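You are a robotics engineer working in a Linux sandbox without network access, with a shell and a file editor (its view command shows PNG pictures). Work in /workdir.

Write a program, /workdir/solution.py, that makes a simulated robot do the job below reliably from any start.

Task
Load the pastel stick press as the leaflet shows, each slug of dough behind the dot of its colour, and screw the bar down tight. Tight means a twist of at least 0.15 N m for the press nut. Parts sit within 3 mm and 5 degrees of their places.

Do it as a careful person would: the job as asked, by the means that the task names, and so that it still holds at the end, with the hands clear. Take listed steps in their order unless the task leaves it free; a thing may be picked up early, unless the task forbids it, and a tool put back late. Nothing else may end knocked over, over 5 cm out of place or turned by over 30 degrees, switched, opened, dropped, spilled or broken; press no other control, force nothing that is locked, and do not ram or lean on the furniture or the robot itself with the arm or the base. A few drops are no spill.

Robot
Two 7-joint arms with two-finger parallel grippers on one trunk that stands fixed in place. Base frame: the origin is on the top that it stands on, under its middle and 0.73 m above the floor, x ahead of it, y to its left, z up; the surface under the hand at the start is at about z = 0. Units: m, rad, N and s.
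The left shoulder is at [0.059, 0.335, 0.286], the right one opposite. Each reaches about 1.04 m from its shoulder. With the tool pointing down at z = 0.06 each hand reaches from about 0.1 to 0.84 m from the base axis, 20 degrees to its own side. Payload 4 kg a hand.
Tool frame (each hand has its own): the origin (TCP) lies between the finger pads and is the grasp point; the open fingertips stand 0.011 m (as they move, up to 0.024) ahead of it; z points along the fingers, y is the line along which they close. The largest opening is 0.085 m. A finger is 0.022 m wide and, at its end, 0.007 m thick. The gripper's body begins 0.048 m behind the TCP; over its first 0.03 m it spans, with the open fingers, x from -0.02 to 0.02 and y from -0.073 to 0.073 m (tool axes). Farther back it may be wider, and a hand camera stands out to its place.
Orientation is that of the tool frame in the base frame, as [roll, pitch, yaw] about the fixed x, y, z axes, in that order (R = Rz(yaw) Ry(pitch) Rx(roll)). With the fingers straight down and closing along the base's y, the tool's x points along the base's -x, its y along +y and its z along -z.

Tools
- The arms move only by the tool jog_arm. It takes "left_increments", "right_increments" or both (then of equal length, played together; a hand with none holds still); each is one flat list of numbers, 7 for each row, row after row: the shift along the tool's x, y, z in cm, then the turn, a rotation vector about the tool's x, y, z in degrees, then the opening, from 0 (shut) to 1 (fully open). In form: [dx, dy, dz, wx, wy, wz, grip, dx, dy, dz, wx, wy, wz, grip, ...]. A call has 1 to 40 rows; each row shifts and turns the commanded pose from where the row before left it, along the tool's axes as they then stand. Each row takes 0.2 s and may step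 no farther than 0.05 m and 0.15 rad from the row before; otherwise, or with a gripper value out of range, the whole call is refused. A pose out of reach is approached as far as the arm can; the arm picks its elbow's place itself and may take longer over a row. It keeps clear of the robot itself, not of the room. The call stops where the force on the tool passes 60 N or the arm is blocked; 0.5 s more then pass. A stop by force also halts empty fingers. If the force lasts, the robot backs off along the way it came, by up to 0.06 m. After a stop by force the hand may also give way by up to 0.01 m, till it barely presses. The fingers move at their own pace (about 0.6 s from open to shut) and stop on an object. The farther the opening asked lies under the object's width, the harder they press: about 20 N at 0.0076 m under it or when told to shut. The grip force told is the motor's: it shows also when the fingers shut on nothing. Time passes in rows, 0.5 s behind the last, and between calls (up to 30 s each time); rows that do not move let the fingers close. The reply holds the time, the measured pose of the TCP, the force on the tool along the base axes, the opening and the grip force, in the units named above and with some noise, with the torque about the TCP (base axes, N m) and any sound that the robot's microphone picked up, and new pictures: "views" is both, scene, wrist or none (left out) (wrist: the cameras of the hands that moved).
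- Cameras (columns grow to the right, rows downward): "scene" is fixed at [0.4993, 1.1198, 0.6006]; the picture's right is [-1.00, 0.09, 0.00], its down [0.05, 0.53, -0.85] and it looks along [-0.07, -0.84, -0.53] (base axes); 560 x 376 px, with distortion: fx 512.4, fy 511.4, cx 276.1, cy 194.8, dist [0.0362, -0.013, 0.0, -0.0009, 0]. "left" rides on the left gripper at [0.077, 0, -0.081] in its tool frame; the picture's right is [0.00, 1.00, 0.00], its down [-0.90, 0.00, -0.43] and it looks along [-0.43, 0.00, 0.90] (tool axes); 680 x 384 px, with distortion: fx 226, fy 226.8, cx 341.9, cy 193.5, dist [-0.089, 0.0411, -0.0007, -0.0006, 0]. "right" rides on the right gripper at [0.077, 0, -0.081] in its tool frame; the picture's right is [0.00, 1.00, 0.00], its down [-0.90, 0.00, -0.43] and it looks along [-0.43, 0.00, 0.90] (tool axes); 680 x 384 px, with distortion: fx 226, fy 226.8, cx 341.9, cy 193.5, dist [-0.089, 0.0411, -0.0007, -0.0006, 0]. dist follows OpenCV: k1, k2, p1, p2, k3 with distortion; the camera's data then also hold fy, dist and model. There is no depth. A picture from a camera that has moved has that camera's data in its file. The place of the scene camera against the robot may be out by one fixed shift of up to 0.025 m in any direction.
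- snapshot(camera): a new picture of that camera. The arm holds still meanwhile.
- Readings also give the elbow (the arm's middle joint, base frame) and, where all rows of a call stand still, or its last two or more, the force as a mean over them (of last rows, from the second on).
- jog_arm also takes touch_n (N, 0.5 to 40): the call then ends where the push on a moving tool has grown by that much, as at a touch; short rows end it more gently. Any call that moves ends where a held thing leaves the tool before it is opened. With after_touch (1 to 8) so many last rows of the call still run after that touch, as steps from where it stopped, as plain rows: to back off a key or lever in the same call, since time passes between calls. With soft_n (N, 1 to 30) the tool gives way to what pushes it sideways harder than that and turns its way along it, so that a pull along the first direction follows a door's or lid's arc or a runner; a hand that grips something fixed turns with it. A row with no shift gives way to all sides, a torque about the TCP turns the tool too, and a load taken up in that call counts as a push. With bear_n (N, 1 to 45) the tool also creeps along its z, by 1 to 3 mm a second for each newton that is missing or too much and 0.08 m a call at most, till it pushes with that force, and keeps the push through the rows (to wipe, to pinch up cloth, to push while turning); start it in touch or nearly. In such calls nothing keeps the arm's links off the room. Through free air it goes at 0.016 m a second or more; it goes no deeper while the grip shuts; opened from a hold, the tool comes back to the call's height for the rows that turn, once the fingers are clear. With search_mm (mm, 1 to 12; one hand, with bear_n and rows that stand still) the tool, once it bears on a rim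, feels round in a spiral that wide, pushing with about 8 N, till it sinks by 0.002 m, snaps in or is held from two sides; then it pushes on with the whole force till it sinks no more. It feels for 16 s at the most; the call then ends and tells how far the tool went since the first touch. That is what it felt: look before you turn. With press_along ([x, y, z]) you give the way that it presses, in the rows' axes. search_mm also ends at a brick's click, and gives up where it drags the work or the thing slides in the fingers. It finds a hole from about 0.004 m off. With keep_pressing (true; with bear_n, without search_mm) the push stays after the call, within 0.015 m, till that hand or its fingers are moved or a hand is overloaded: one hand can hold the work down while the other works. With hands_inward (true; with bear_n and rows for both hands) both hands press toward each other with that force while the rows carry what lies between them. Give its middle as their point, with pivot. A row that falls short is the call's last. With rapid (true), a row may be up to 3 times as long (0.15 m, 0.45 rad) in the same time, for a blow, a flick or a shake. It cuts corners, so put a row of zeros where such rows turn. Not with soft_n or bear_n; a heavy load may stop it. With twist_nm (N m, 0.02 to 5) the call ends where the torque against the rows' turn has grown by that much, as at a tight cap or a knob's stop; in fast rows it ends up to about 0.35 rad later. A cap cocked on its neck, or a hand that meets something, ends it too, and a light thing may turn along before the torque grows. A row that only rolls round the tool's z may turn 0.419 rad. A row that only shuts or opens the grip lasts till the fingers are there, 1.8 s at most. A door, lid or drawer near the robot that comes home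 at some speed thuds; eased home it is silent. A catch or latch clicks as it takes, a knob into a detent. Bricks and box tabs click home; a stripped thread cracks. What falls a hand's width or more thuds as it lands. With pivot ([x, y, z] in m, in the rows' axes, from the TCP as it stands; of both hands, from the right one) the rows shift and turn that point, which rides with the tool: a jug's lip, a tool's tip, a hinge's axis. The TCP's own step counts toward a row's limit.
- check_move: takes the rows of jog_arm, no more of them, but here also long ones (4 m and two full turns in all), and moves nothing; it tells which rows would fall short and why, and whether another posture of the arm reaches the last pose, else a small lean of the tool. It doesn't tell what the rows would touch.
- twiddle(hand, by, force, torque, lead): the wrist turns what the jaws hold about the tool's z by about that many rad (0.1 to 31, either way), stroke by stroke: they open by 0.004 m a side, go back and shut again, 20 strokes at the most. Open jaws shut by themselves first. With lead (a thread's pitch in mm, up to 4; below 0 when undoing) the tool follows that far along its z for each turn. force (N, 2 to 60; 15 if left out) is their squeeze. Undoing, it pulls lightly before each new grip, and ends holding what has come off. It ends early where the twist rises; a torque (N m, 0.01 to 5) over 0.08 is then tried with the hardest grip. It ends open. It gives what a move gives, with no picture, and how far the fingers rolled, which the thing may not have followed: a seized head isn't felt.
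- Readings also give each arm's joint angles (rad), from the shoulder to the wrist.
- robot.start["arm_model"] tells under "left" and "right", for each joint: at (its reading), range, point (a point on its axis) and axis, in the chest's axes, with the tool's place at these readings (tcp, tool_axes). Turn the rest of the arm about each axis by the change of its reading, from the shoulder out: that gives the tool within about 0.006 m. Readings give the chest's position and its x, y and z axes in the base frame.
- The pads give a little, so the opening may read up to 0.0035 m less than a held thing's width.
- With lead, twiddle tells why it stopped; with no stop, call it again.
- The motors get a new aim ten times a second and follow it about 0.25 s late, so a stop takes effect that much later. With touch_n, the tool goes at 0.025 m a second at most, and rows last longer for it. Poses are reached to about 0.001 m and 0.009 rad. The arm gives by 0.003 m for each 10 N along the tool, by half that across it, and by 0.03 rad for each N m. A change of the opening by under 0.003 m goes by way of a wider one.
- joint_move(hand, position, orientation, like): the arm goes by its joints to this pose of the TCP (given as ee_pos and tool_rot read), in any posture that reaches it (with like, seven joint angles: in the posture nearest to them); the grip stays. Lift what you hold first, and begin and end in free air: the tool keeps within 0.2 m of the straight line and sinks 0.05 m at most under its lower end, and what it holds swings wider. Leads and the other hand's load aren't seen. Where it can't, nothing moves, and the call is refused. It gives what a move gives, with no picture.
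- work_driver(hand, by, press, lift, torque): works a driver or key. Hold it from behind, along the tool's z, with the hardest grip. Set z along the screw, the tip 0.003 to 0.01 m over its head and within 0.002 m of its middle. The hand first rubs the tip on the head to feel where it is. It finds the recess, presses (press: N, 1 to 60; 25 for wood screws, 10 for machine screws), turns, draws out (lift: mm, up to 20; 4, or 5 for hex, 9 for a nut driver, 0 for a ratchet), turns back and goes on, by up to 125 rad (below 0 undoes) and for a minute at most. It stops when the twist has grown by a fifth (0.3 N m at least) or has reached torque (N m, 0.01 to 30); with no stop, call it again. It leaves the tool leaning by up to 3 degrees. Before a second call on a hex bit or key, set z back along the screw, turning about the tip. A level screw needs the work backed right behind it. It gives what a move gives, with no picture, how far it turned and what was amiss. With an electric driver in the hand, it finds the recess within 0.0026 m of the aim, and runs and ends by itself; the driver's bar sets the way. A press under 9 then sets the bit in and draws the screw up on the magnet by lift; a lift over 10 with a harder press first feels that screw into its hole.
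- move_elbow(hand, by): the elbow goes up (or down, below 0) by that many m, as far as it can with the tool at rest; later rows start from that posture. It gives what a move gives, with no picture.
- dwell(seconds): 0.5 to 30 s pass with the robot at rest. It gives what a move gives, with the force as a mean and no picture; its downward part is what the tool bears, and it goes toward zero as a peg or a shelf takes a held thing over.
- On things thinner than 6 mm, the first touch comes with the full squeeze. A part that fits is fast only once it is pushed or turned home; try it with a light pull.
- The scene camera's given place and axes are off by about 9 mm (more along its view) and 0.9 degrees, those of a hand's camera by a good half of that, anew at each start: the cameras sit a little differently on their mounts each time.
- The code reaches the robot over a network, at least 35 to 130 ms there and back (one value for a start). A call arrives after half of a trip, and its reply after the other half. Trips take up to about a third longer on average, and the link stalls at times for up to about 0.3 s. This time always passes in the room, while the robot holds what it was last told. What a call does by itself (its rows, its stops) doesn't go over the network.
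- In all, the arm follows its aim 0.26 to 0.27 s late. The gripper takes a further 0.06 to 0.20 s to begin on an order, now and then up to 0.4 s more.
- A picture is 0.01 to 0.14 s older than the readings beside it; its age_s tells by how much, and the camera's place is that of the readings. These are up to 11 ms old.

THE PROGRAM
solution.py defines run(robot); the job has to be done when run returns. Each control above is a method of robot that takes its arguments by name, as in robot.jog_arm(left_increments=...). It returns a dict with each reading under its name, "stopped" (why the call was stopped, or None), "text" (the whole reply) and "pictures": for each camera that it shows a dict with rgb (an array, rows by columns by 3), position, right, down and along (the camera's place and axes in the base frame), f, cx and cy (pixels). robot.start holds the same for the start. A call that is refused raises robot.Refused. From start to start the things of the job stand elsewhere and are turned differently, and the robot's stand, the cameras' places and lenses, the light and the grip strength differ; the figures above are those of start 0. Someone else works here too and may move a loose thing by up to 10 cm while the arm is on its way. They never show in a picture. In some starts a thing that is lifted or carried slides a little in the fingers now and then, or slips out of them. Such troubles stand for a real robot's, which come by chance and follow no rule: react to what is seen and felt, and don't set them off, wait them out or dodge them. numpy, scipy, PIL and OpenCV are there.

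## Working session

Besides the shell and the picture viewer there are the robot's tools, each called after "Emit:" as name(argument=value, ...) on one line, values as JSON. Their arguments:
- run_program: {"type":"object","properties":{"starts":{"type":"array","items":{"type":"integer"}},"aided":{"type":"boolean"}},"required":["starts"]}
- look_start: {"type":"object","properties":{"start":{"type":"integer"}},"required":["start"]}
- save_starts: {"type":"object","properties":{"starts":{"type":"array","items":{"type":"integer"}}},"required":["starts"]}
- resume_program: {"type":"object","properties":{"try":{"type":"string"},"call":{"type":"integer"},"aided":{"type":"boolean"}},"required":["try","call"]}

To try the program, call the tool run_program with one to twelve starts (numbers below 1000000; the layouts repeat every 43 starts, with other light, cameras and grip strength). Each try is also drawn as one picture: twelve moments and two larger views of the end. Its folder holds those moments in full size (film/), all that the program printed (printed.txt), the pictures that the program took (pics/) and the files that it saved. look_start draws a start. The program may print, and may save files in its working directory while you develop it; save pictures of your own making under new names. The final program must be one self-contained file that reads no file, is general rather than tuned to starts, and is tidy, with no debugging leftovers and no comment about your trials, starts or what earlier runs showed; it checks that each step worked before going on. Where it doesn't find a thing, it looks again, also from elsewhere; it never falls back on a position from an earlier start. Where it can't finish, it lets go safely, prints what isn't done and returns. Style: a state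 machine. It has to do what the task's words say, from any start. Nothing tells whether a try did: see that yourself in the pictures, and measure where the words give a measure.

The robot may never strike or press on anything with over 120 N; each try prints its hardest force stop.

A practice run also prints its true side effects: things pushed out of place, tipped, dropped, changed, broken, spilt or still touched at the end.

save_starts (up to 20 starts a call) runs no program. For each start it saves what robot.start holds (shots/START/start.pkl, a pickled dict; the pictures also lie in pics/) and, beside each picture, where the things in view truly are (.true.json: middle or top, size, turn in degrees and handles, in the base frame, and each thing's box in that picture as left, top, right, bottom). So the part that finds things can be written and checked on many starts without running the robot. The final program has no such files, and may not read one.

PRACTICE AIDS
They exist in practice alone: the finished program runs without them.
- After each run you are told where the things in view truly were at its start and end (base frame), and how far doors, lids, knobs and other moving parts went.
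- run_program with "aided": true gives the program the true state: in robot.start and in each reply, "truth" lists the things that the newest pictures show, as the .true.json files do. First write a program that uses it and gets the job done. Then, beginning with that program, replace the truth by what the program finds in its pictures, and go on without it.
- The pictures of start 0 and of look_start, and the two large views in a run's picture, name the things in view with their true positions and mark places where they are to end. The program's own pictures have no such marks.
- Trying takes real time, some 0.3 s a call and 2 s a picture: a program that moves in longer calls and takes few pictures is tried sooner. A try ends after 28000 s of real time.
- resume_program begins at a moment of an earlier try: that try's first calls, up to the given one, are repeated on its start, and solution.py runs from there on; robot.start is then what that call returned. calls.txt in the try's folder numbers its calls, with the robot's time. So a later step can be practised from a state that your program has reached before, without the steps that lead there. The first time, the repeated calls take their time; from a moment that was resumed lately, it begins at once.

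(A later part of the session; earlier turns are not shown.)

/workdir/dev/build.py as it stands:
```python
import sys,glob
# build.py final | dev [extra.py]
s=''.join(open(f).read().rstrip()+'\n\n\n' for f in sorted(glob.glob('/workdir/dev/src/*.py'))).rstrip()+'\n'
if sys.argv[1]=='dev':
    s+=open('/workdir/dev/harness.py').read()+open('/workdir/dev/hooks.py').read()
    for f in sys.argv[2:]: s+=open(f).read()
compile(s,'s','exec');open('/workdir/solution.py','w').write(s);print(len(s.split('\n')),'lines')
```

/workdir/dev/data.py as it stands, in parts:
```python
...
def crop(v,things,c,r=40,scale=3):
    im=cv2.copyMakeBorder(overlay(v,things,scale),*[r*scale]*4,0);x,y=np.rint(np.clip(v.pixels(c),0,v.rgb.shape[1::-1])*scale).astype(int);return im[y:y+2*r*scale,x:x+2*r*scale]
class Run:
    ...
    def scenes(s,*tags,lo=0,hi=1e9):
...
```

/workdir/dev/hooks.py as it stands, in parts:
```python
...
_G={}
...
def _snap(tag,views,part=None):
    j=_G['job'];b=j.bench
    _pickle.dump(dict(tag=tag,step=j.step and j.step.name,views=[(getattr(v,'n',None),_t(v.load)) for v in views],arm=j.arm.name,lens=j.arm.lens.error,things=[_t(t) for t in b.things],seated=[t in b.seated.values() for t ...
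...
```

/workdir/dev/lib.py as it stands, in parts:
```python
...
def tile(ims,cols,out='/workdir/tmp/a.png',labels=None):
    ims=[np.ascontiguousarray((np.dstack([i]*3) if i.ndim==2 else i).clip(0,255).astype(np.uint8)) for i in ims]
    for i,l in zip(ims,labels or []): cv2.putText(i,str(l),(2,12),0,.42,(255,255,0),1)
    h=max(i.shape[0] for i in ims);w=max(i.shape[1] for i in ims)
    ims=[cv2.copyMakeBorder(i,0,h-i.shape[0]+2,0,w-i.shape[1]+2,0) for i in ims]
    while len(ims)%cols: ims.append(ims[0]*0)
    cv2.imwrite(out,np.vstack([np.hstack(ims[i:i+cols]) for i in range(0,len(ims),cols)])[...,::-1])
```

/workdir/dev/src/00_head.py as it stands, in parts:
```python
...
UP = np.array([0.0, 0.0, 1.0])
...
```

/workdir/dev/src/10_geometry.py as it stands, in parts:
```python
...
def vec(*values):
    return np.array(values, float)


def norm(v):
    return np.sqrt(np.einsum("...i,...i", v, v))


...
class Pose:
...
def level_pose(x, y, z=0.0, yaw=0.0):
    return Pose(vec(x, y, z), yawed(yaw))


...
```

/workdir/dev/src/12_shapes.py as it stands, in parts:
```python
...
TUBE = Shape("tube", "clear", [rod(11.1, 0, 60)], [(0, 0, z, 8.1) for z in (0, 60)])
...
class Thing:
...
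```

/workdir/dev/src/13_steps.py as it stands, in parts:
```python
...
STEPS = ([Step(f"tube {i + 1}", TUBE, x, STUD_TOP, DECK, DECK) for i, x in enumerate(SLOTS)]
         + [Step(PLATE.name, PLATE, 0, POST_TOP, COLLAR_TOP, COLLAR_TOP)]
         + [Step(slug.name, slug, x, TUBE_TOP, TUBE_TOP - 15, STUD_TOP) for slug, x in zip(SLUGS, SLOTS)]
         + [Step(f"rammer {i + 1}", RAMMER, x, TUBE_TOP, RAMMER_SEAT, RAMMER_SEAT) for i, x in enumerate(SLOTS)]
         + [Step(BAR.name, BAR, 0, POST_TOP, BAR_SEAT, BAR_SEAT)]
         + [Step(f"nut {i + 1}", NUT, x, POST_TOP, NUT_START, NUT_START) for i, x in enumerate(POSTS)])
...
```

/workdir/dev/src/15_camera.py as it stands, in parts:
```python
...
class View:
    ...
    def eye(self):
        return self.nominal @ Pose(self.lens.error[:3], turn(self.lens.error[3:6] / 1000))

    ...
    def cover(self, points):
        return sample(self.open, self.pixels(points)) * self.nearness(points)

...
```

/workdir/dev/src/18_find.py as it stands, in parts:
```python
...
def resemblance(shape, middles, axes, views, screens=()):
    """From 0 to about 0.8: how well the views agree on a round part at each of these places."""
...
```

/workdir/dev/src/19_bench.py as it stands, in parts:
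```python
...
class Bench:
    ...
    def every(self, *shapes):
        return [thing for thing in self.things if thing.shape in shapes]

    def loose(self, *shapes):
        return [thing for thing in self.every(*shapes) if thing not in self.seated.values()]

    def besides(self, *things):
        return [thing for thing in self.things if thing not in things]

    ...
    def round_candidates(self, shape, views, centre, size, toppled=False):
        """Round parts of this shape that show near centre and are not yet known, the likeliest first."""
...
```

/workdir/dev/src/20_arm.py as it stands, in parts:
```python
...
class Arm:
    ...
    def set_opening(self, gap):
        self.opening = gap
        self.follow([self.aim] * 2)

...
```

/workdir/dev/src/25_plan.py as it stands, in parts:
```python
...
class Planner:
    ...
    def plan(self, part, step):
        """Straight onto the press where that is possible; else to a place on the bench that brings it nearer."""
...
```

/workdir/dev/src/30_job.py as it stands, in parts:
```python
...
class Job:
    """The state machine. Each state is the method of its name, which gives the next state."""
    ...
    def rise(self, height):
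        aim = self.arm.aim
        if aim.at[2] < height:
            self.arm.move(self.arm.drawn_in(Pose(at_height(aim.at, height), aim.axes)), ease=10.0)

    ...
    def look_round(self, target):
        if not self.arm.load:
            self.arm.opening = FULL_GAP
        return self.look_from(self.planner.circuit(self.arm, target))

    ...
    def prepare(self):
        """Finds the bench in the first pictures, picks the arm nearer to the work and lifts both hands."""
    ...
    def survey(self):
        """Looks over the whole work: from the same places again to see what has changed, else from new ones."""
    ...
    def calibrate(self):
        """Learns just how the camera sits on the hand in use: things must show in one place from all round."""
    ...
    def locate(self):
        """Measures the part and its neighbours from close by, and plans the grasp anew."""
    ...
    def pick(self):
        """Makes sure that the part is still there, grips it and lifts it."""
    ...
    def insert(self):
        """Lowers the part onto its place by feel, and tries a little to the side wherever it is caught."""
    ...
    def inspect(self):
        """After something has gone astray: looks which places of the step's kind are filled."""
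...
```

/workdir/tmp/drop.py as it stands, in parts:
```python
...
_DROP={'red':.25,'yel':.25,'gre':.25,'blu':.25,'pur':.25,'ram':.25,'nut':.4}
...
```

```bash
cd /workdir && cat > tmp/collect.py <<'E'
def _seen(k):
    return [1000*vec(*t['centre']) for t in _G['rec'].truth or [] if k in t['name']]
def _alltubes(views):
    T=[]
    for v in views:
        for t in v.truth or []:
            c=1000*vec(*t['centre'])
            if 'tube' in t['name'] and all(norm(c-x)>8 for x in T): T.append(c)
    return T
def _collect(s):
    s.prepare();s.survey();s.calibrate();b=s.bench;rng=np.random.default_rng(int(_G['rec'].start['pictures']['scene']['rgb'].sum()))
    def circuit(c):
        with suppress(Trouble): _snap('circuit',s.look_round(c),Thing(TUBE,Pose(c-TUBE.middle,np.eye(3))))
    T=_alltubes(s.views)
    weak=sorted(T,key=lambda c:resemblance(TUBE,c[None],UP[None],s.views)[0]);circuit(weak[0])
    b.things=b.besides(*b.every(TUBE))+[Thing(TUBE,level_pose(*(c-TUBE.middle)),.6) for c in T]
    def drop(step):
        s.step=step;_DROP[step.name[:3]]=1
        plans=[(p,pl) for p in b.loose(step.shape) if (pl:=s.planner.plan(p,step)) and not pl.staged and pl.arm is s.arms[0]]
        if not plans: return
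        s.part,s.plan=min(plans,key=lambda x:x[1].cost)
        try:
            if step.shape is not TUBE: s.locate()
            s.plan.doubted=True;s.pick();s.insert()
        except Trouble: pass
        s.arm.load=None;s.arm.set_opening(50)
        with suppress(Trouble): s.rise(200)
    for i in rng.permutation(5): drop(STEPS[i])
    s.astray=True;s.step=STEPS[0]
    with suppress(Trouble): s.inspect()
    s.survey();T=_alltubes(s.views);b.things=b.besides(*b.every(TUBE))
    false=[t.middle for t in b.round_candidates(TUBE,s.views,s.centre,900,True) if all(norm(t.middle-c)>45 for c in T)]
    for c in T+false[:2]: circuit(c)
    b.things+=[Thing(TUBE,level_pose(*(c-TUBE.middle)),.6) for c in T]
    for st in (STEPS[5],STEPS[16],STEPS[17],STEPS[18],STEPS[11],STEPS[12],STEPS[6],STEPS[9]): drop(st)
    s.astray=True;s.step=STEPS[0];s.survey()
Job.run=_collect
_DROP.clear()
E
python3 dev/build.py dev tmp/drop.py tmp/collect.py
```

```text
2090 lines
```

Emit:
run_program(starts=[9,12,14,17,19,21,22,23,26,27,28], aided=true)

```text
start 9: the program ran to its end; ended at 710 s after 229 calls; force stops 0; side effects: none; picture: runs/023_start9/film.png
truly, at the start (base frame, m): press base middle [0.466, 0.418, 0.067], turned -139.0 degrees; mould tube middle [0.757, 0.566, 0.03], turned 176.0 degrees; pastel dough slug middle [0.657, 0.575, 0.024], turned -135.0 degrees; rammer middle [0.366, 0.078, 0.022], turned 122.0 degrees; mould tube middle [0.751, 0.401, 0.03], turned 152.0 degrees; pastel dough slug middle [0.569, 0.552, 0.024], turned -135.0 degrees; rammer middle [0.297, 0.436, 0.022], turned 45.0 degrees; mould tube middle [0.368, 0.464, 0.03], turned 87.0 degrees; pastel dough slug middle [0.606, 0.589, 0.024], turned -135.0 degrees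; rammer middle [0.261, 0.338, 0.022], turned -159.0 degrees; mould tube middle [0.792, 0.486, 0.03], turned -157.0 degrees; pastel dough slug middle [0.643, 0.626, 0.024], turned -135.0 degrees; rammer middle [0.307, 0.082, 0.022], turned -112.0 degrees; mould tube middle [0.504, 0.605, 0.03], turned 11.0 degrees; pastel dough slug middle [0.62, 0.538, 0.024], turned -135.0 degrees; rammer middle [0.459, 0.138, 0.022], turned -39.0 degrees
truly, at the end (base frame, m): press base middle [0.466, 0.418, 0.067], turned -139.0 degrees; mould tube middle [0.61, 0.505, 0.022], turned 131.0 degrees; pastel dough slug middle [0.647, 0.572, 0.019], turned -40.0 degrees; rammer middle [0.366, 0.078, 0.022], turned 122.0 degrees; mould tube middle [0.397, 0.388, 0.026], turned 91.0 degrees; pastel dough slug middle [0.569, 0.552, 0.024], turned -135.0 degrees; rammer middle [0.297, 0.436, 0.022], turned 45.0 degrees; mould tube middle [0.425, 0.43, 0.026], turned 140.0 degrees; pastel dough slug middle [0.606, 0.589, 0.024], turned -135.0 degrees; rammer middle [0.261, 0.338, 0.022], turned -159.0 degrees; mould tube middle [0.545, 0.438, 0.046], turned -156.0 degrees; pastel dough slug middle [0.551, 0.515, 0.036], turned -135.0 degrees; rammer middle [0.332, 0.122, 0.042], turned -89.0 degrees; mould tube middle [0.512, 0.504, 0.026], turned 48.0 degrees; pastel dough slug middle [0.62, 0.538, 0.024], turned -135.0 degrees; rammer middle [0.477, 0.156, 0.01], turned -47.0 degrees

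start 12: the program ran to its end; ended at 716 s after 238 calls; force stops 0; side effects: none; picture: runs/023_start12/film.png
truly, at the start (base frame, m): press base middle [0.47, 0.403, 0.067], turned -137.0 degrees; mould tube middle [0.721, 0.548, 0.034], turned -135.0 degrees; pastel dough slug middle [0.637, 0.584, 0.024], turned -133.0 degrees; rammer middle [0.348, 0.414, 0.022], turned 57.0 degrees; mould tube middle [0.782, 0.402, 0.03], turned -93.0 degrees; pastel dough slug middle [0.55, 0.558, 0.024], turned -133.0 degrees; rammer middle [0.407, 0.458, 0.022], turned -169.0 degrees; mould tube middle [0.744, 0.581, 0.03], turned -144.0 degrees; pastel dough slug middle [0.585, 0.596, 0.024], turned -133.0 degrees; rammer middle [0.266, 0.455, 0.022], turned 126.0 degrees; mould tube middle [0.398, 0.524, 0.03], turned -145.0 degrees; pastel dough slug middle [0.621, 0.634, 0.024], turned -133.0 degrees; rammer middle [0.212, 0.159, 0.022], turned -86.0 degrees; mould tube middle [0.857, 0.392, 0.03], turned 149.0 degrees; pastel dough slug middle [0.601, 0.546, 0.024], turned -133.0 degrees; rammer middle [0.3, 0.057, 0.022], turned -87.0 degrees
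truly, at the end (base frame, m): press base middle [0.47, 0.403, 0.067], turned -137.0 degrees; mould tube middle [0.555, 0.399, 0.011], turned -50.0 degrees; pastel dough slug middle [0.571, 0.522, 0.019], turned -32.0 degrees; rammer middle [0.323, 0.304, 0.01], turned 45.0 degrees; mould tube middle [0.533, 0.347, 0.02], turned 27.0 degrees; pastel dough slug middle [0.55, 0.558, 0.024], turned -133.0 degrees; rammer middle [0.483, 0.552, 0.01], turned 41.0 degrees; mould tube middle [0.526, 0.455, 0.046], turned -157.0 degrees; pastel dough slug middle [0.585, 0.596, 0.024], turned -133.0 degrees; rammer middle [0.266, 0.455, 0.022], turned 126.0 degrees; mould tube middle [0.504, 0.309, 0.021], turned -138.0 degrees; pastel dough slug middle [0.448, 0.41, 0.023], turned -65.0 degrees; rammer middle [0.212, 0.159, 0.022], turned -86.0 degrees; mould tube middle [0.498, 0.429, 0.046], turned 176.0 degrees; pastel dough slug middle [0.601, 0.546, 0.024], turned -133.0 degrees; rammer middle [0.3, 0.057, 0.022], turned -87.0 degrees

start 14: the program ran to its end; ended at 660 s after 217 calls; force stops 0; side effects: none; picture: runs/023_start14/film.png
truly, at the start (base frame, m): press base middle [0.487, 0.504, 0.067], turned -134.0 degrees; mould tube middle [0.406, 0.712, 0.03], turned 161.0 degrees; pastel dough slug middle [0.692, 0.675, 0.024], turned -129.0 degrees; rammer middle [0.221, 0.47, 0.022], turned -92.0 degrees; mould tube middle [0.773, 0.529, 0.03], turned 137.0 degrees; pastel dough slug middle [0.608, 0.643, 0.024], turned -129.0 degrees; rammer middle [0.424, 0.159, 0.022], turned 105.0 degrees; mould tube middle [0.371, 0.605, 0.03], turned 179.0 degrees; pastel dough slug middle [0.64, 0.684, 0.024], turned -129.0 degrees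; rammer middle [0.351, 0.186, 0.022], turned 88.0 degrees; mould tube middle [0.559, 0.728, 0.03], turned 166.0 degrees; pastel dough slug middle [0.673, 0.724, 0.024], turned -129.0 degrees; rammer middle [0.269, 0.273, 0.022], turned -111.0 degrees; mould tube middle [0.437, 0.598, 0.03], turned 50.0 degrees; pastel dough slug middle [0.66, 0.635, 0.024], turned -129.0 degrees; rammer middle [0.259, 0.369, 0.022], turned 85.0 degrees
truly, at the end (base frame, m): press base middle [0.487, 0.504, 0.067], turned -134.0 degrees; mould tube middle [0.453, 0.658, 0.03], turned 150.0 degrees; pastel dough slug middle [0.682, 0.663, 0.019], turned -43.0 degrees; rammer middle [0.221, 0.47, 0.022], turned -92.0 degrees; mould tube middle [0.689, 0.518, 0.019], turned -69.0 degrees; pastel dough slug middle [0.607, 0.643, 0.024], turned -129.0 degrees; rammer middle [0.503, 0.282, 0.01], turned -91.0 degrees; mould tube middle [0.385, 0.599, 0.03], turned 178.0 degrees; pastel dough slug middle [0.64, 0.683, 0.024], turned -129.0 degrees; rammer middle [0.378, 0.18, 0.01], turned 65.0 degrees; mould tube middle [0.52, 0.625, 0.03], turned 151.0 degrees; pastel dough slug middle [0.486, 0.508, 0.042], turned -112.0 degrees; rammer middle [0.269, 0.273, 0.022], turned -111.0 degrees; mould tube middle [0.476, 0.526, 0.046], turned 160.0 degrees; pastel dough slug middle [0.659, 0.633, 0.024], turned -129.0 degrees; rammer middle [0.259, 0.369, 0.022], turned 85.0 degrees

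start 17: the program ran to its end; ended at 697 s after 227 calls; force stops 0; side effects: none; picture: runs/023_start17/film.png
truly, at the start (base frame, m): press base middle [0.495, -0.238, 0.067], turned 63.0 degrees; mould tube middle [0.524, -0.672, 0.03], turned 156.0 degrees; pastel dough slug middle [0.611, -0.561, 0.024], turned 130.0 degrees; rammer middle [0.257, -0.084, 0.022], turned 34.0 degrees; mould tube middle [0.505, -0.75, 0.03], turned 70.0 degrees; pastel dough slug middle [0.596, -0.472, 0.024], turned 130.0 degrees; rammer middle [0.33, -0.236, 0.022], turned 159.0 degrees; mould tube middle [0.593, -0.339, 0.03], turned -172.0 degrees; pastel dough slug middle [0.629, -0.512, 0.024], turned 130.0 degrees; rammer middle [0.127, -0.258, 0.022], turned -12.0 degrees; mould tube middle [0.705, -0.498, 0.03], turned -170.0 degrees; pastel dough slug middle [0.663, -0.551, 0.024], turned 130.0 degrees; rammer middle [0.363, -0.183, 0.022], turned 161.0 degrees; mould tube middle [0.667, -0.336, 0.03], turned 76.0 degrees; pastel dough slug middle [0.578, -0.521, 0.024], turned 130.0 degrees; rammer middle [0.373, -0.357, 0.022], turned 162.0 degrees
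truly, at the end (base frame, m): press base middle [0.495, -0.238, 0.067], turned 63.0 degrees; mould tube middle [0.552, -0.632, 0.024], turned -111.0 degrees; pastel dough slug middle [0.477, -0.332, 0.036], turned 152.0 degrees; rammer middle [0.257, -0.084, 0.022], turned 34.0 degrees; mould tube middle [0.501, -0.488, 0.03], turned 77.0 degrees; pastel dough slug middle [0.596, -0.472, 0.024], turned 130.0 degrees; rammer middle [0.408, -0.251, 0.01], turned 129.0 degrees; mould tube middle [0.513, -0.204, 0.046], turned -179.0 degrees; pastel dough slug middle [0.629, -0.512, 0.024], turned 130.0 degrees; rammer middle [0.127, -0.258, 0.022], turned -12.0 degrees; mould tube middle [0.525, -0.358, 0.03], turned -174.0 degrees; pastel dough slug middle [0.52, -0.22, 0.036], turned 137.0 degrees; rammer middle [0.363, -0.183, 0.022], turned 161.0 degrees; mould tube middle [0.511, -0.074, 0.011], turned 161.0 degrees; pastel dough slug middle [0.578, -0.521, 0.024], turned 130.0 degrees; rammer middle [0.337, -0.27, 0.01], turned -117.0 degrees

start 19: the program did not end by itself; ended at 702 s after 231 calls; force stops 0; side effects: none; picture: runs/023_start19/film.png
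truly, at the start (base frame, m): press base middle [0.463, 0.477, 0.067], turned -135.0 degrees; mould tube middle [0.402, 0.651, 0.03], turned 3.0 degrees; pastel dough slug middle [0.576, 0.731, 0.024], turned -132.0 degrees; rammer middle [0.269, 0.515, 0.022], turned -104.0 degrees; mould tube middle [0.424, 0.563, 0.03], turned 123.0 degrees; pastel dough slug middle [0.49, 0.703, 0.024], turned -132.0 degrees; rammer middle [0.434, 0.206, 0.022], turned -89.0 degrees; mould tube middle [0.776, 0.498, 0.03], turned 126.0 degrees; pastel dough slug middle [0.524, 0.742, 0.024], turned -132.0 degrees; rammer middle [0.281, 0.426, 0.022], turned 83.0 degrees; mould tube middle [0.366, 0.552, 0.03], turned -64.0 degrees; pastel dough slug middle [0.559, 0.781, 0.024], turned -132.0 degrees; rammer middle [0.224, 0.324, 0.022], turned -151.0 degrees; mould tube middle [0.397, 0.517, 0.03], turned 34.0 degrees; pastel dough slug middle [0.541, 0.692, 0.024], turned -132.0 degrees; rammer middle [0.303, 0.474, 0.022], turned -53.0 degrees
truly, at the end (base frame, m): press base middle [0.463, 0.477, 0.067], turned -135.0 degrees; mould tube middle [0.517, 0.531, 0.046], turned 139.0 degrees; pastel dough slug middle [0.574, 0.71, 0.032], turned -142.0 degrees; rammer middle [0.269, 0.515, 0.022], turned -104.0 degrees; mould tube middle [0.409, 0.48, 0.026], turned 29.0 degrees; pastel dough slug middle [0.49, 0.703, 0.024], turned -132.0 degrees; rammer middle [0.493, 0.402, 0.01], turned -37.0 degrees; mould tube middle [0.64, 0.499, 0.011], turned -137.0 degrees; pastel dough slug middle [0.524, 0.742, 0.024], turned -132.0 degrees; rammer middle [0.281, 0.426, 0.022], turned 83.0 degrees; mould tube middle [0.455, 0.448, 0.026], turned 23.0 degrees; pastel dough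 slug middle [0.475, 0.486, 0.023], turned 44.0 degrees; rammer middle [0.224, 0.324, 0.022], turned -151.0 degrees; mould tube middle [0.388, 0.554, 0.011], turned 9.0 degrees; pastel dough slug middle [0.542, 0.692, 0.024], turned -132.0 degrees; rammer middle [0.439, 0.495, 0.038], turned -88.0 degrees

start 21: the program ran to its end; ended at 677 s after 233 calls; force stops 0; side effects: none; picture: runs/023_start21/film.png
truly, at the start (base frame, m): press base middle [0.428, 0.442, 0.067], turned -135.0 degrees; mould tube middle [0.722, 0.602, 0.03], turned 153.0 degrees; pastel dough slug middle [0.624, 0.595, 0.024], turned -136.0 degrees; rammer middle [0.39, 0.162, 0.022], turned 94.0 degrees; mould tube middle [0.699, 0.532, 0.034], turned -135.0 degrees; pastel dough slug middle [0.536, 0.573, 0.024], turned -136.0 degrees; rammer middle [0.148, 0.167, 0.022], turned 85.0 degrees; mould tube middle [0.752, 0.419, 0.03], turned -132.0 degrees; pastel dough slug middle [0.574, 0.609, 0.024], turned -136.0 degrees; rammer middle [0.165, 0.252, 0.022], turned -134.0 degrees; mould tube middle [0.684, 0.438, 0.03], turned 107.0 degrees; pastel dough slug middle [0.611, 0.646, 0.024], turned -136.0 degrees; rammer middle [0.249, 0.332, 0.022], turned -95.0 degrees; mould tube middle [0.491, 0.784, 0.03], turned 14.0 degrees; pastel dough slug middle [0.587, 0.558, 0.024], turned -136.0 degrees; rammer middle [0.366, 0.599, 0.022], turned -172.0 degrees
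truly, at the end (base frame, m): press base middle [0.428, 0.442, 0.067], turned -135.0 degrees; mould tube middle [0.571, 0.536, 0.022], turned 50.0 degrees; pastel dough slug middle [0.627, 0.589, 0.025], turned -140.0 degrees; rammer middle [0.44, 0.428, 0.026], turned 119.0 degrees; mould tube middle [0.419, 0.492, 0.026], turned -45.0 degrees; pastel dough slug middle [0.536, 0.573, 0.024], turned -136.0 degrees; rammer middle [0.148, 0.167, 0.022], turned 85.0 degrees; mould tube middle [0.506, 0.427, 0.011], turned 127.0 degrees; pastel dough slug middle [0.574, 0.609, 0.024], turned -136.0 degrees; rammer middle [0.165, 0.252, 0.022], turned -134.0 degrees; mould tube middle [0.519, 0.482, 0.026], turned -131.0 degrees; pastel dough slug middle [0.441, 0.485, 0.023], turned -52.0 degrees; rammer middle [0.249, 0.332, 0.022], turned -95.0 degrees; mould tube middle [0.359, 0.511, 0.011], turned -90.0 degrees; pastel dough slug middle [0.581, 0.57, 0.019], turned -143.0 degrees; rammer middle [0.356, 0.601, 0.01], turned -135.0 degrees

start 22: the program ran to its end; ended at 699 s after 234 calls; force stops 0; side effects: none; picture: runs/023_start22/film.png
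truly, at the start (base frame, m): press base middle [0.43, 0.473, 0.067], turned 96.0 degrees; mould tube middle [0.795, 0.478, 0.03], turned 76.0 degrees; pastel dough slug middle [0.66, 0.568, 0.024], turned -133.0 degrees; rammer middle [0.458, 0.196, 0.022], turned 36.0 degrees; mould tube middle [0.466, 0.711, 0.03], turned 136.0 degrees; pastel dough slug middle [0.573, 0.543, 0.024], turned -133.0 degrees; rammer middle [0.24, 0.295, 0.022], turned -112.0 degrees; mould tube middle [0.712, 0.402, 0.03], turned -39.0 degrees; pastel dough slug middle [0.608, 0.581, 0.024], turned -133.0 degrees; rammer middle [0.29, 0.245, 0.022], turned 111.0 degrees; mould tube middle [0.756, 0.417, 0.03], turned -58.0 degrees; pastel dough slug middle [0.644, 0.618, 0.024], turned -133.0 degrees; rammer middle [0.435, 0.133, 0.022], turned 177.0 degrees; mould tube middle [0.551, 0.719, 0.03], turned -169.0 degrees; pastel dough slug middle [0.624, 0.53, 0.024], turned -133.0 degrees; rammer middle [0.361, 0.319, 0.022], turned -64.0 degrees
truly, at the end (base frame, m): press base middle [0.43, 0.473, 0.067], turned 96.0 degrees; mould tube middle [0.2, 0.495, 0.011], turned 87.0 degrees; pastel dough slug middle [0.549, 0.481, 0.02], turned -134.0 degrees; rammer middle [0.458, 0.196, 0.022], turned 36.0 degrees; mould tube middle [0.505, 0.667, 0.011], turned 150.0 degrees; pastel dough slug middle [0.573, 0.543, 0.024], turned -133.0 degrees; rammer middle [0.24, 0.295, 0.022], turned -112.0 degrees; mould tube middle [0.712, 0.404, 0.03], turned -48.0 degrees; pastel dough slug middle [0.608, 0.581, 0.024], turned -133.0 degrees; rammer middle [0.282, 0.231, 0.01], turned 144.0 degrees; mould tube middle [0.755, 0.418, 0.03], turned -55.0 degrees; pastel dough slug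 middle [0.522, 0.556, 0.034], turned -139.0 degrees; rammer middle [0.296, 0.266, 0.022], turned -158.0 degrees; mould tube middle [0.465, 0.516, 0.026], turned -116.0 degrees; pastel dough slug middle [0.624, 0.53, 0.024], turned -133.0 degrees; rammer middle [0.277, 0.297, 0.01], turned 104.0 degrees

start 23: the program ran to its end; ended at 691 s after 226 calls; force stops 0; side effects: none; picture: runs/023_start23/film.png
truly, at the start (base frame, m): press base middle [0.276, 0.485, 0.067], turned 147.0 degrees; mould tube middle [0.445, 0.555, 0.03], turned -77.0 degrees; pastel dough slug middle [0.619, 0.612, 0.024], turned -141.0 degrees; rammer middle [0.18, 0.378, 0.022], turned 88.0 degrees; mould tube middle [0.684, 0.448, 0.03], turned 164.0 degrees; pastel dough slug middle [0.529, 0.599, 0.024], turned -141.0 degrees; rammer middle [0.397, 0.348, 0.022], turned 59.0 degrees; mould tube middle [0.517, 0.664, 0.03], turned 125.0 degrees; pastel dough slug middle [0.57, 0.632, 0.024], turned -141.0 degrees; rammer middle [0.502, 0.493, 0.022], turned 165.0 degrees; mould tube middle [0.455, 0.613, 0.03], turned 45.0 degrees; pastel dough slug middle [0.61, 0.665, 0.024], turned -141.0 degrees; rammer middle [0.237, 0.316, 0.022], turned 141.0 degrees; mould tube middle [0.735, 0.524, 0.03], turned -77.0 degrees; pastel dough slug middle [0.579, 0.58, 0.024], turned -141.0 degrees; rammer middle [0.373, 0.149, 0.022], turned -77.0 degrees
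truly, at the end (base frame, m): press base middle [0.276, 0.485, 0.067], turned 147.0 degrees; mould tube middle [0.387, 0.443, 0.026], turned -96.0 degrees; pastel dough slug middle [0.619, 0.612, 0.024], turned -124.0 degrees; rammer middle [0.183, 0.369, 0.01], turned 34.0 degrees; mould tube middle [0.326, 0.428, 0.026], turned 44.0 degrees; pastel dough slug middle [0.529, 0.599, 0.024], turned -141.0 degrees; rammer middle [0.397, 0.348, 0.022], turned 59.0 degrees; mould tube middle [0.343, 0.635, 0.01], turned -154.0 degrees; pastel dough slug middle [0.57, 0.632, 0.024], turned -141.0 degrees; rammer middle [0.429, 0.517, 0.01], turned 29.0 degrees; mould tube middle [0.302, 0.536, 0.03], turned 25.0 degrees; pastel dough slug middle [0.386, 0.57, 0.02], turned -119.0 degrees; rammer middle [0.17, 0.192, 0.01], turned 124.0 degrees; mould tube middle [0.447, 0.538, 0.03], turned -34.0 degrees; pastel dough slug middle [0.579, 0.58, 0.024], turned -141.0 degrees; rammer middle [0.484, 0.495, 0.01], turned -13.0 degrees

start 26: the program did not end by itself; ended at 288 s after 91 calls; force stops 0; side effects: none; picture: runs/023_start26/film.png
truly, at the start (base frame, m): press base middle [0.607, -0.338, 0.067], turned -125.0 degrees; mould tube middle [0.462, -0.656, 0.03], turned 39.0 degrees; pastel dough slug middle [0.687, -0.621, 0.024], turned 129.0 degrees; rammer middle [0.443, -0.318, 0.022], turned -112.0 degrees; mould tube middle [0.716, -0.387, 0.03], turned 108.0 degrees; pastel dough slug middle [0.673, -0.531, 0.024], turned 129.0 degrees; rammer middle [0.271, -0.429, 0.022], turned 58.0 degrees; mould tube middle [0.553, -0.717, 0.03], turned -132.0 degrees; pastel dough slug middle [0.706, -0.571, 0.024], turned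 129.0 degrees; rammer middle [0.494, -0.26, 0.022], turned -104.0 degrees; mould tube middle [0.5, -0.839, 0.03], turned 103.0 degrees; pastel dough slug middle [0.739, -0.611, 0.024], turned 129.0 degrees; rammer middle [0.306, -0.25, 0.022], turned 90.0 degrees; mould tube middle [0.727, -0.49, 0.03], turned 175.0 degrees; pastel dough slug middle [0.654, -0.58, 0.024], turned 129.0 degrees; rammer middle [0.39, -0.302, 0.022], turned -162.0 degrees
truly, at the end (base frame, m): press base middle [0.607, -0.338, 0.067], turned -125.0 degrees; mould tube middle [0.646, -0.303, 0.026], turned -155.0 degrees; pastel dough slug middle [0.687, -0.621, 0.024], turned 129.0 degrees; rammer middle [0.443, -0.318, 0.022], turned -112.0 degrees; mould tube middle [0.565, -0.4, 0.046], turned 74.0 degrees; pastel dough slug middle [0.673, -0.531, 0.024], turned 129.0 degrees; rammer middle [0.271, -0.429, 0.022], turned 58.0 degrees; mould tube middle [0.586, -0.41, 0.026], turned 177.0 degrees; pastel dough slug middle [0.706, -0.571, 0.024], turned 129.0 degrees; rammer middle [0.494, -0.26, 0.022], turned -104.0 degrees; mould tube middle [0.556, -0.577, 0.04], turned 98.0 degrees; pastel dough slug middle [0.739, -0.611, 0.024], turned 129.0 degrees; rammer middle [0.306, -0.25, 0.022], turned 90.0 degrees; mould tube middle [0.695, -0.276, 0.026], turned -64.0 degrees; pastel dough slug middle [0.654, -0.58, 0.024], turned 129.0 degrees; rammer middle [0.39, -0.302, 0.022], turned -162.0 degrees

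start 27: the program did not end by itself; ended at 269 s after 91 calls; force stops 0; side effects: none; picture: runs/023_start27/film.png
truly, at the start (base frame, m): press base middle [0.499, 0.442, 0.067], turned -135.0 degrees; mould tube middle [0.6, 0.668, 0.03], turned 16.0 degrees; pastel dough slug middle [0.698, 0.611, 0.024], turned -134.0 degrees; rammer middle [0.439, 0.142, 0.022], turned -109.0 degrees; mould tube middle [0.836, 0.478, 0.03], turned -140.0 degrees; pastel dough slug middle [0.61, 0.587, 0.024], turned -134.0 degrees; rammer middle [0.313, 0.121, 0.022], turned -78.0 degrees; mould tube middle [0.727, 0.433, 0.03], turned 104.0 degrees; pastel dough slug middle [0.647, 0.624, 0.024], turned -134.0 degrees; rammer middle [0.289, 0.427, 0.022], turned 95.0 degrees; mould tube middle [0.454, 0.594, 0.03], turned 42.0 degrees; pastel dough slug middle [0.683, 0.661, 0.024], turned -134.0 degrees; rammer middle [0.231, 0.255, 0.022], turned 24.0 degrees; mould tube middle [0.45, 0.523, 0.03], turned -87.0 degrees; pastel dough slug middle [0.662, 0.573, 0.024], turned -134.0 degrees; rammer middle [0.286, 0.213, 0.022], turned -167.0 degrees
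truly, at the end (base frame, m): press base middle [0.499, 0.442, 0.067], turned -135.0 degrees; mould tube middle [0.556, 0.605, 0.01], turned 156.0 degrees; pastel dough slug middle [0.698, 0.611, 0.024], turned -134.0 degrees; rammer middle [0.439, 0.142, 0.022], turned -109.0 degrees; mould tube middle [0.789, 0.453, 0.01], turned -134.0 degrees; pastel dough slug middle [0.615, 0.588, 0.025], turned -130.0 degrees; rammer middle [0.313, 0.121, 0.022], turned -78.0 degrees; mould tube middle [0.596, 0.354, 0.011], turned -42.0 degrees; pastel dough slug middle [0.647, 0.624, 0.024], turned -134.0 degrees; rammer middle [0.289, 0.427, 0.022], turned 95.0 degrees; mould tube middle [0.46, 0.574, 0.03], turned 37.0 degrees; pastel dough slug middle [0.683, 0.661, 0.024], turned -134.0 degrees; rammer middle [0.231, 0.255, 0.022], turned 24.0 degrees; mould tube middle [0.467, 0.441, 0.046], turned -42.0 degrees; pastel dough slug middle [0.662, 0.573, 0.024], turned -134.0 degrees; rammer middle [0.286, 0.213, 0.022], turned -167.0 degrees

start 28: the program ran to its end; ended at 703 s after 227 calls; force stops 0; side effects: sp blue broken; picture: runs/023_start28/film.png
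truly, at the start (base frame, m): press base middle [0.428, 0.513, 0.067], turned -135.0 degrees; mould tube middle [0.746, 0.475, 0.03], turned 23.0 degrees; pastel dough slug middle [0.619, 0.669, 0.024], turned -135.0 degrees; rammer middle [0.352, 0.565, 0.022], turned 19.0 degrees; mould tube middle [0.392, 0.594, 0.03], turned -68.0 degrees; pastel dough slug middle [0.532, 0.647, 0.024], turned -135.0 degrees; rammer middle [0.254, 0.473, 0.022], turned -21.0 degrees; mould tube middle [0.747, 0.544, 0.03], turned -180.0 degrees; pastel dough slug middle [0.569, 0.683, 0.024], turned -135.0 degrees; rammer middle [0.179, 0.378, 0.022], turned 177.0 degrees; mould tube middle [0.453, 0.745, 0.03], turned 160.0 degrees; pastel dough slug middle [0.606, 0.72, 0.024], turned -135.0 degrees; rammer middle [0.43, 0.254, 0.022], turned -48.0 degrees; mould tube middle [0.495, 0.712, 0.03], turned 0.0 degrees; pastel dough slug middle [0.583, 0.632, 0.024], turned -135.0 degrees; rammer middle [0.178, 0.471, 0.022], turned 65.0 degrees
truly, at the end (base frame, m): press base middle [0.428, 0.513, 0.067], turned -135.0 degrees; mould tube middle [0.647, 0.505, 0.03], turned 21.0 degrees; pastel dough slug middle [0.499, 0.523, 0.023], turned -27.0 degrees; rammer middle [0.363, 0.567, 0.01], turned -130.0 degrees; mould tube middle [0.391, 0.59, 0.03], turned -79.0 degrees; pastel dough slug middle [0.531, 0.647, 0.024], turned -135.0 degrees; rammer middle [0.254, 0.473, 0.022], turned -21.0 degrees; mould tube middle [0.52, 0.485, 0.021], turned -130.0 degrees; pastel dough slug middle [0.568, 0.683, 0.024], turned -135.0 degrees; rammer middle [0.179, 0.378, 0.022], turned 177.0 degrees; mould tube middle [0.452, 0.7, 0.03], turned 123.0 degrees; rammer middle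 [0.414, 0.191, 0.01], turned -105.0 degrees; mould tube middle [0.495, 0.712, 0.03], turned 0.0 degrees; pastel dough slug middle [0.582, 0.632, 0.024], turned -135.0 degrees; rammer middle [0.178, 0.471, 0.022], turned 65.0 degrees; yoke plate middle [0.485, 0.444, 0.005], turned -136.0 degrees
```

```bash
cd /workdir; for s in 19 26 27; do tail -3 runs/023_start$s/printed.txt; tail -2 runs/023_start$s/log.txt; done; dmesg 2>/dev/null | tail -5; grep -h 'FORCED DROP.*slug' runs/023_start*/log.txt; grep -B3 -A3 'DROP blue' runs/023_start28/log.txt; grep 'SURVEY\|CALIB\|END' runs/023_start9/log.txt; free -m
```

```text
!!! [214] insert blue slug: the blue slug has left the fingers
[216 650s r1259] SURVEY tube 1
   seat tube 5 2 0.62 False
[75 233s r482] SURVEY tube 1
   seat tube 5 4 False False
[75 222s r471] SURVEY tube 1
   FORCED DROP red slug 7 14 [526.1 455.  156.7]
   FORCED DROP blue slug 8 15 [444.4 382.6 151.1]
   FORCED DROP red slug 3 15 [591.1 598.  201.3]
   FORCED DROP blue slug 10 18 [459.  474.1 159.3]
   FORCED DROP red slug 8 14 [ 463.1 -309.   150.5]
   FORCED DROP blue slug 11 16 [ 514.5 -206.2  150.9]
   FORCED DROP red slug 5 28 [562.6 672.6 195.7]
   FORCED DROP blue slug 17 27 [451.1 476.7 142.2]
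   FORCED DROP red slug 2 14 [558.2 549.4 200.4]
   FORCED DROP blue slug 8 17 [398.7 416.6 184.9]
   FORCED DROP red slug 5 14 [455.4 412.7 151. ]
   FORCED DROP blue slug 5 13 [437.8 515.9 148.7]
   FORCED DROP red slug 1 15 [527.5 559.9 139.2]
   FORCED DROP blue slug 7 17 [278.7 521.9 148.5]
   FORCED DROP red slug 8 14 [482.  566.4 155.1]
   FORCED DROP blue slug 4 17 [496.8 593.  202.5]
   FORCED DROP red slug 4 14 [528.2 469.2 199.7]
   FORCED DROP blue slug 7 17 [443.6 402.1 201.1]
   held gap 14.6 [-0.7 -0.  50.3] err[ 0.  -0.4 -1. ]
[211 645s r1238] INSERT blue slug
  [212 jog_arm] ['heard: crash, thud']
   FORCED DROP blue slug 4 17 [496.8 593.  202.5]
!!! [213] insert blue slug: the blue slug has left the fingers
[214 651s r1242] SURVEY tube 1
   changes [] unexplained truth [array([520., 485.,  21.])]
[1 2s r2] SURVEY 
[14 46s r366] CALIBRATE tube 1
[74 228s r510] SURVEY tube 1
[215 655s r1323] SURVEY tube 1
END 229 710.2 1788
               total        used        free      shared  buff/cache   available
Mem:            3984         364        3529          13         319        3619
Swap:              0           0           0
```

```bash
cd /workdir
cat > tmp/n4.py <<'E'
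import sys;sys.path.insert(0,'dev')
from data import *
R=Run('023_start12')
o=list(R.scenes('circuit'))[2]
for v in o.views[:2]:
  for t in v.truth:
    if 'tube' in t['name']: print(t)
ims=[];lab=[]
for n in (9,12,21):
  R=Run(f'023_start{n}');S=list(R.scenes('stock'))[1]
  for o in list(R.scenes('circuit'))[1:5]:
    c=o.part.middle;best=sorted(S.views,key=lambda v:-v.cover(c))[:4]
    for v in (o.views*4)[:4]: ims.append(crop(v,[],c,42,2))
    for v in best: ims.append(crop(v,[],c,28,3))
tile(ims[:64],8)
E
python3 tmp/n4.py
```

```text
{'name': 'mould tube', 'centre': [0.555, 0.399, 0.011], 'size': [0.023, 0.023, 0.06], 'yaw': -50.0, 'tilt': 90, 'foot_top_z': [-0.004, 0.025]}
{'name': 'mould tube', 'centre': [0.531, 0.351, 0.021], 'size': [0.023, 0.023, 0.06], 'yaw': 30.0, 'tilt': 90, 'foot_top_z': [0.006, 0.035]}
{'name': 'mould tube', 'centre': [0.526, 0.455, 0.046], 'size': [0.023, 0.023, 0.06], 'yaw': -157.0, 'tilt': 0, 'foot_top_z': [0.016, 0.076]}
{'name': 'mould tube', 'centre': [0.499, 0.315, 0.021], 'size': [0.023, 0.023, 0.06], 'yaw': -138.0, 'tilt': 90, 'foot_top_z': [0.006, 0.035]}
{'name': 'mould tube', 'centre': [0.498, 0.429, 0.046], 'size': [0.023, 0.023, 0.06], 'yaw': 176.0, 'tilt': 0, 'foot_top_z': [0.016, 0.076]}
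{'name': 'mould tube', 'centre': [0.555, 0.399, 0.011], 'size': [0.023, 0.023, 0.06], 'yaw': -50.0, 'tilt': 90, 'foot_top_z': [-0.004, 0.025]}
{'name': 'mould tube', 'centre': [0.531, 0.351, 0.021], 'size': [0.023, 0.023, 0.06], 'yaw': 30.0, 'tilt': 90, 'foot_top_z': [0.006, 0.035]}
{'name': 'mould tube', 'centre': [0.526, 0.455, 0.046], 'size': [0.023, 0.023, 0.06], 'yaw': -157.0, 'tilt': 0, 'foot_top_z': [0.016, 0.076]}
{'name': 'mould tube', 'centre': [0.499, 0.315, 0.021], 'size': [0.023, 0.023, 0.06], 'yaw': -138.0, 'tilt': 90, 'foot_top_z': [0.006, 0.035]}
{'name': 'mould tube', 'centre': [0.498, 0.429, 0.046], 'size': [0.023, 0.023, 0.06], 'yaw': 176.0, 'tilt': 0, 'foot_top_z': [0.016, 0.076]}
```

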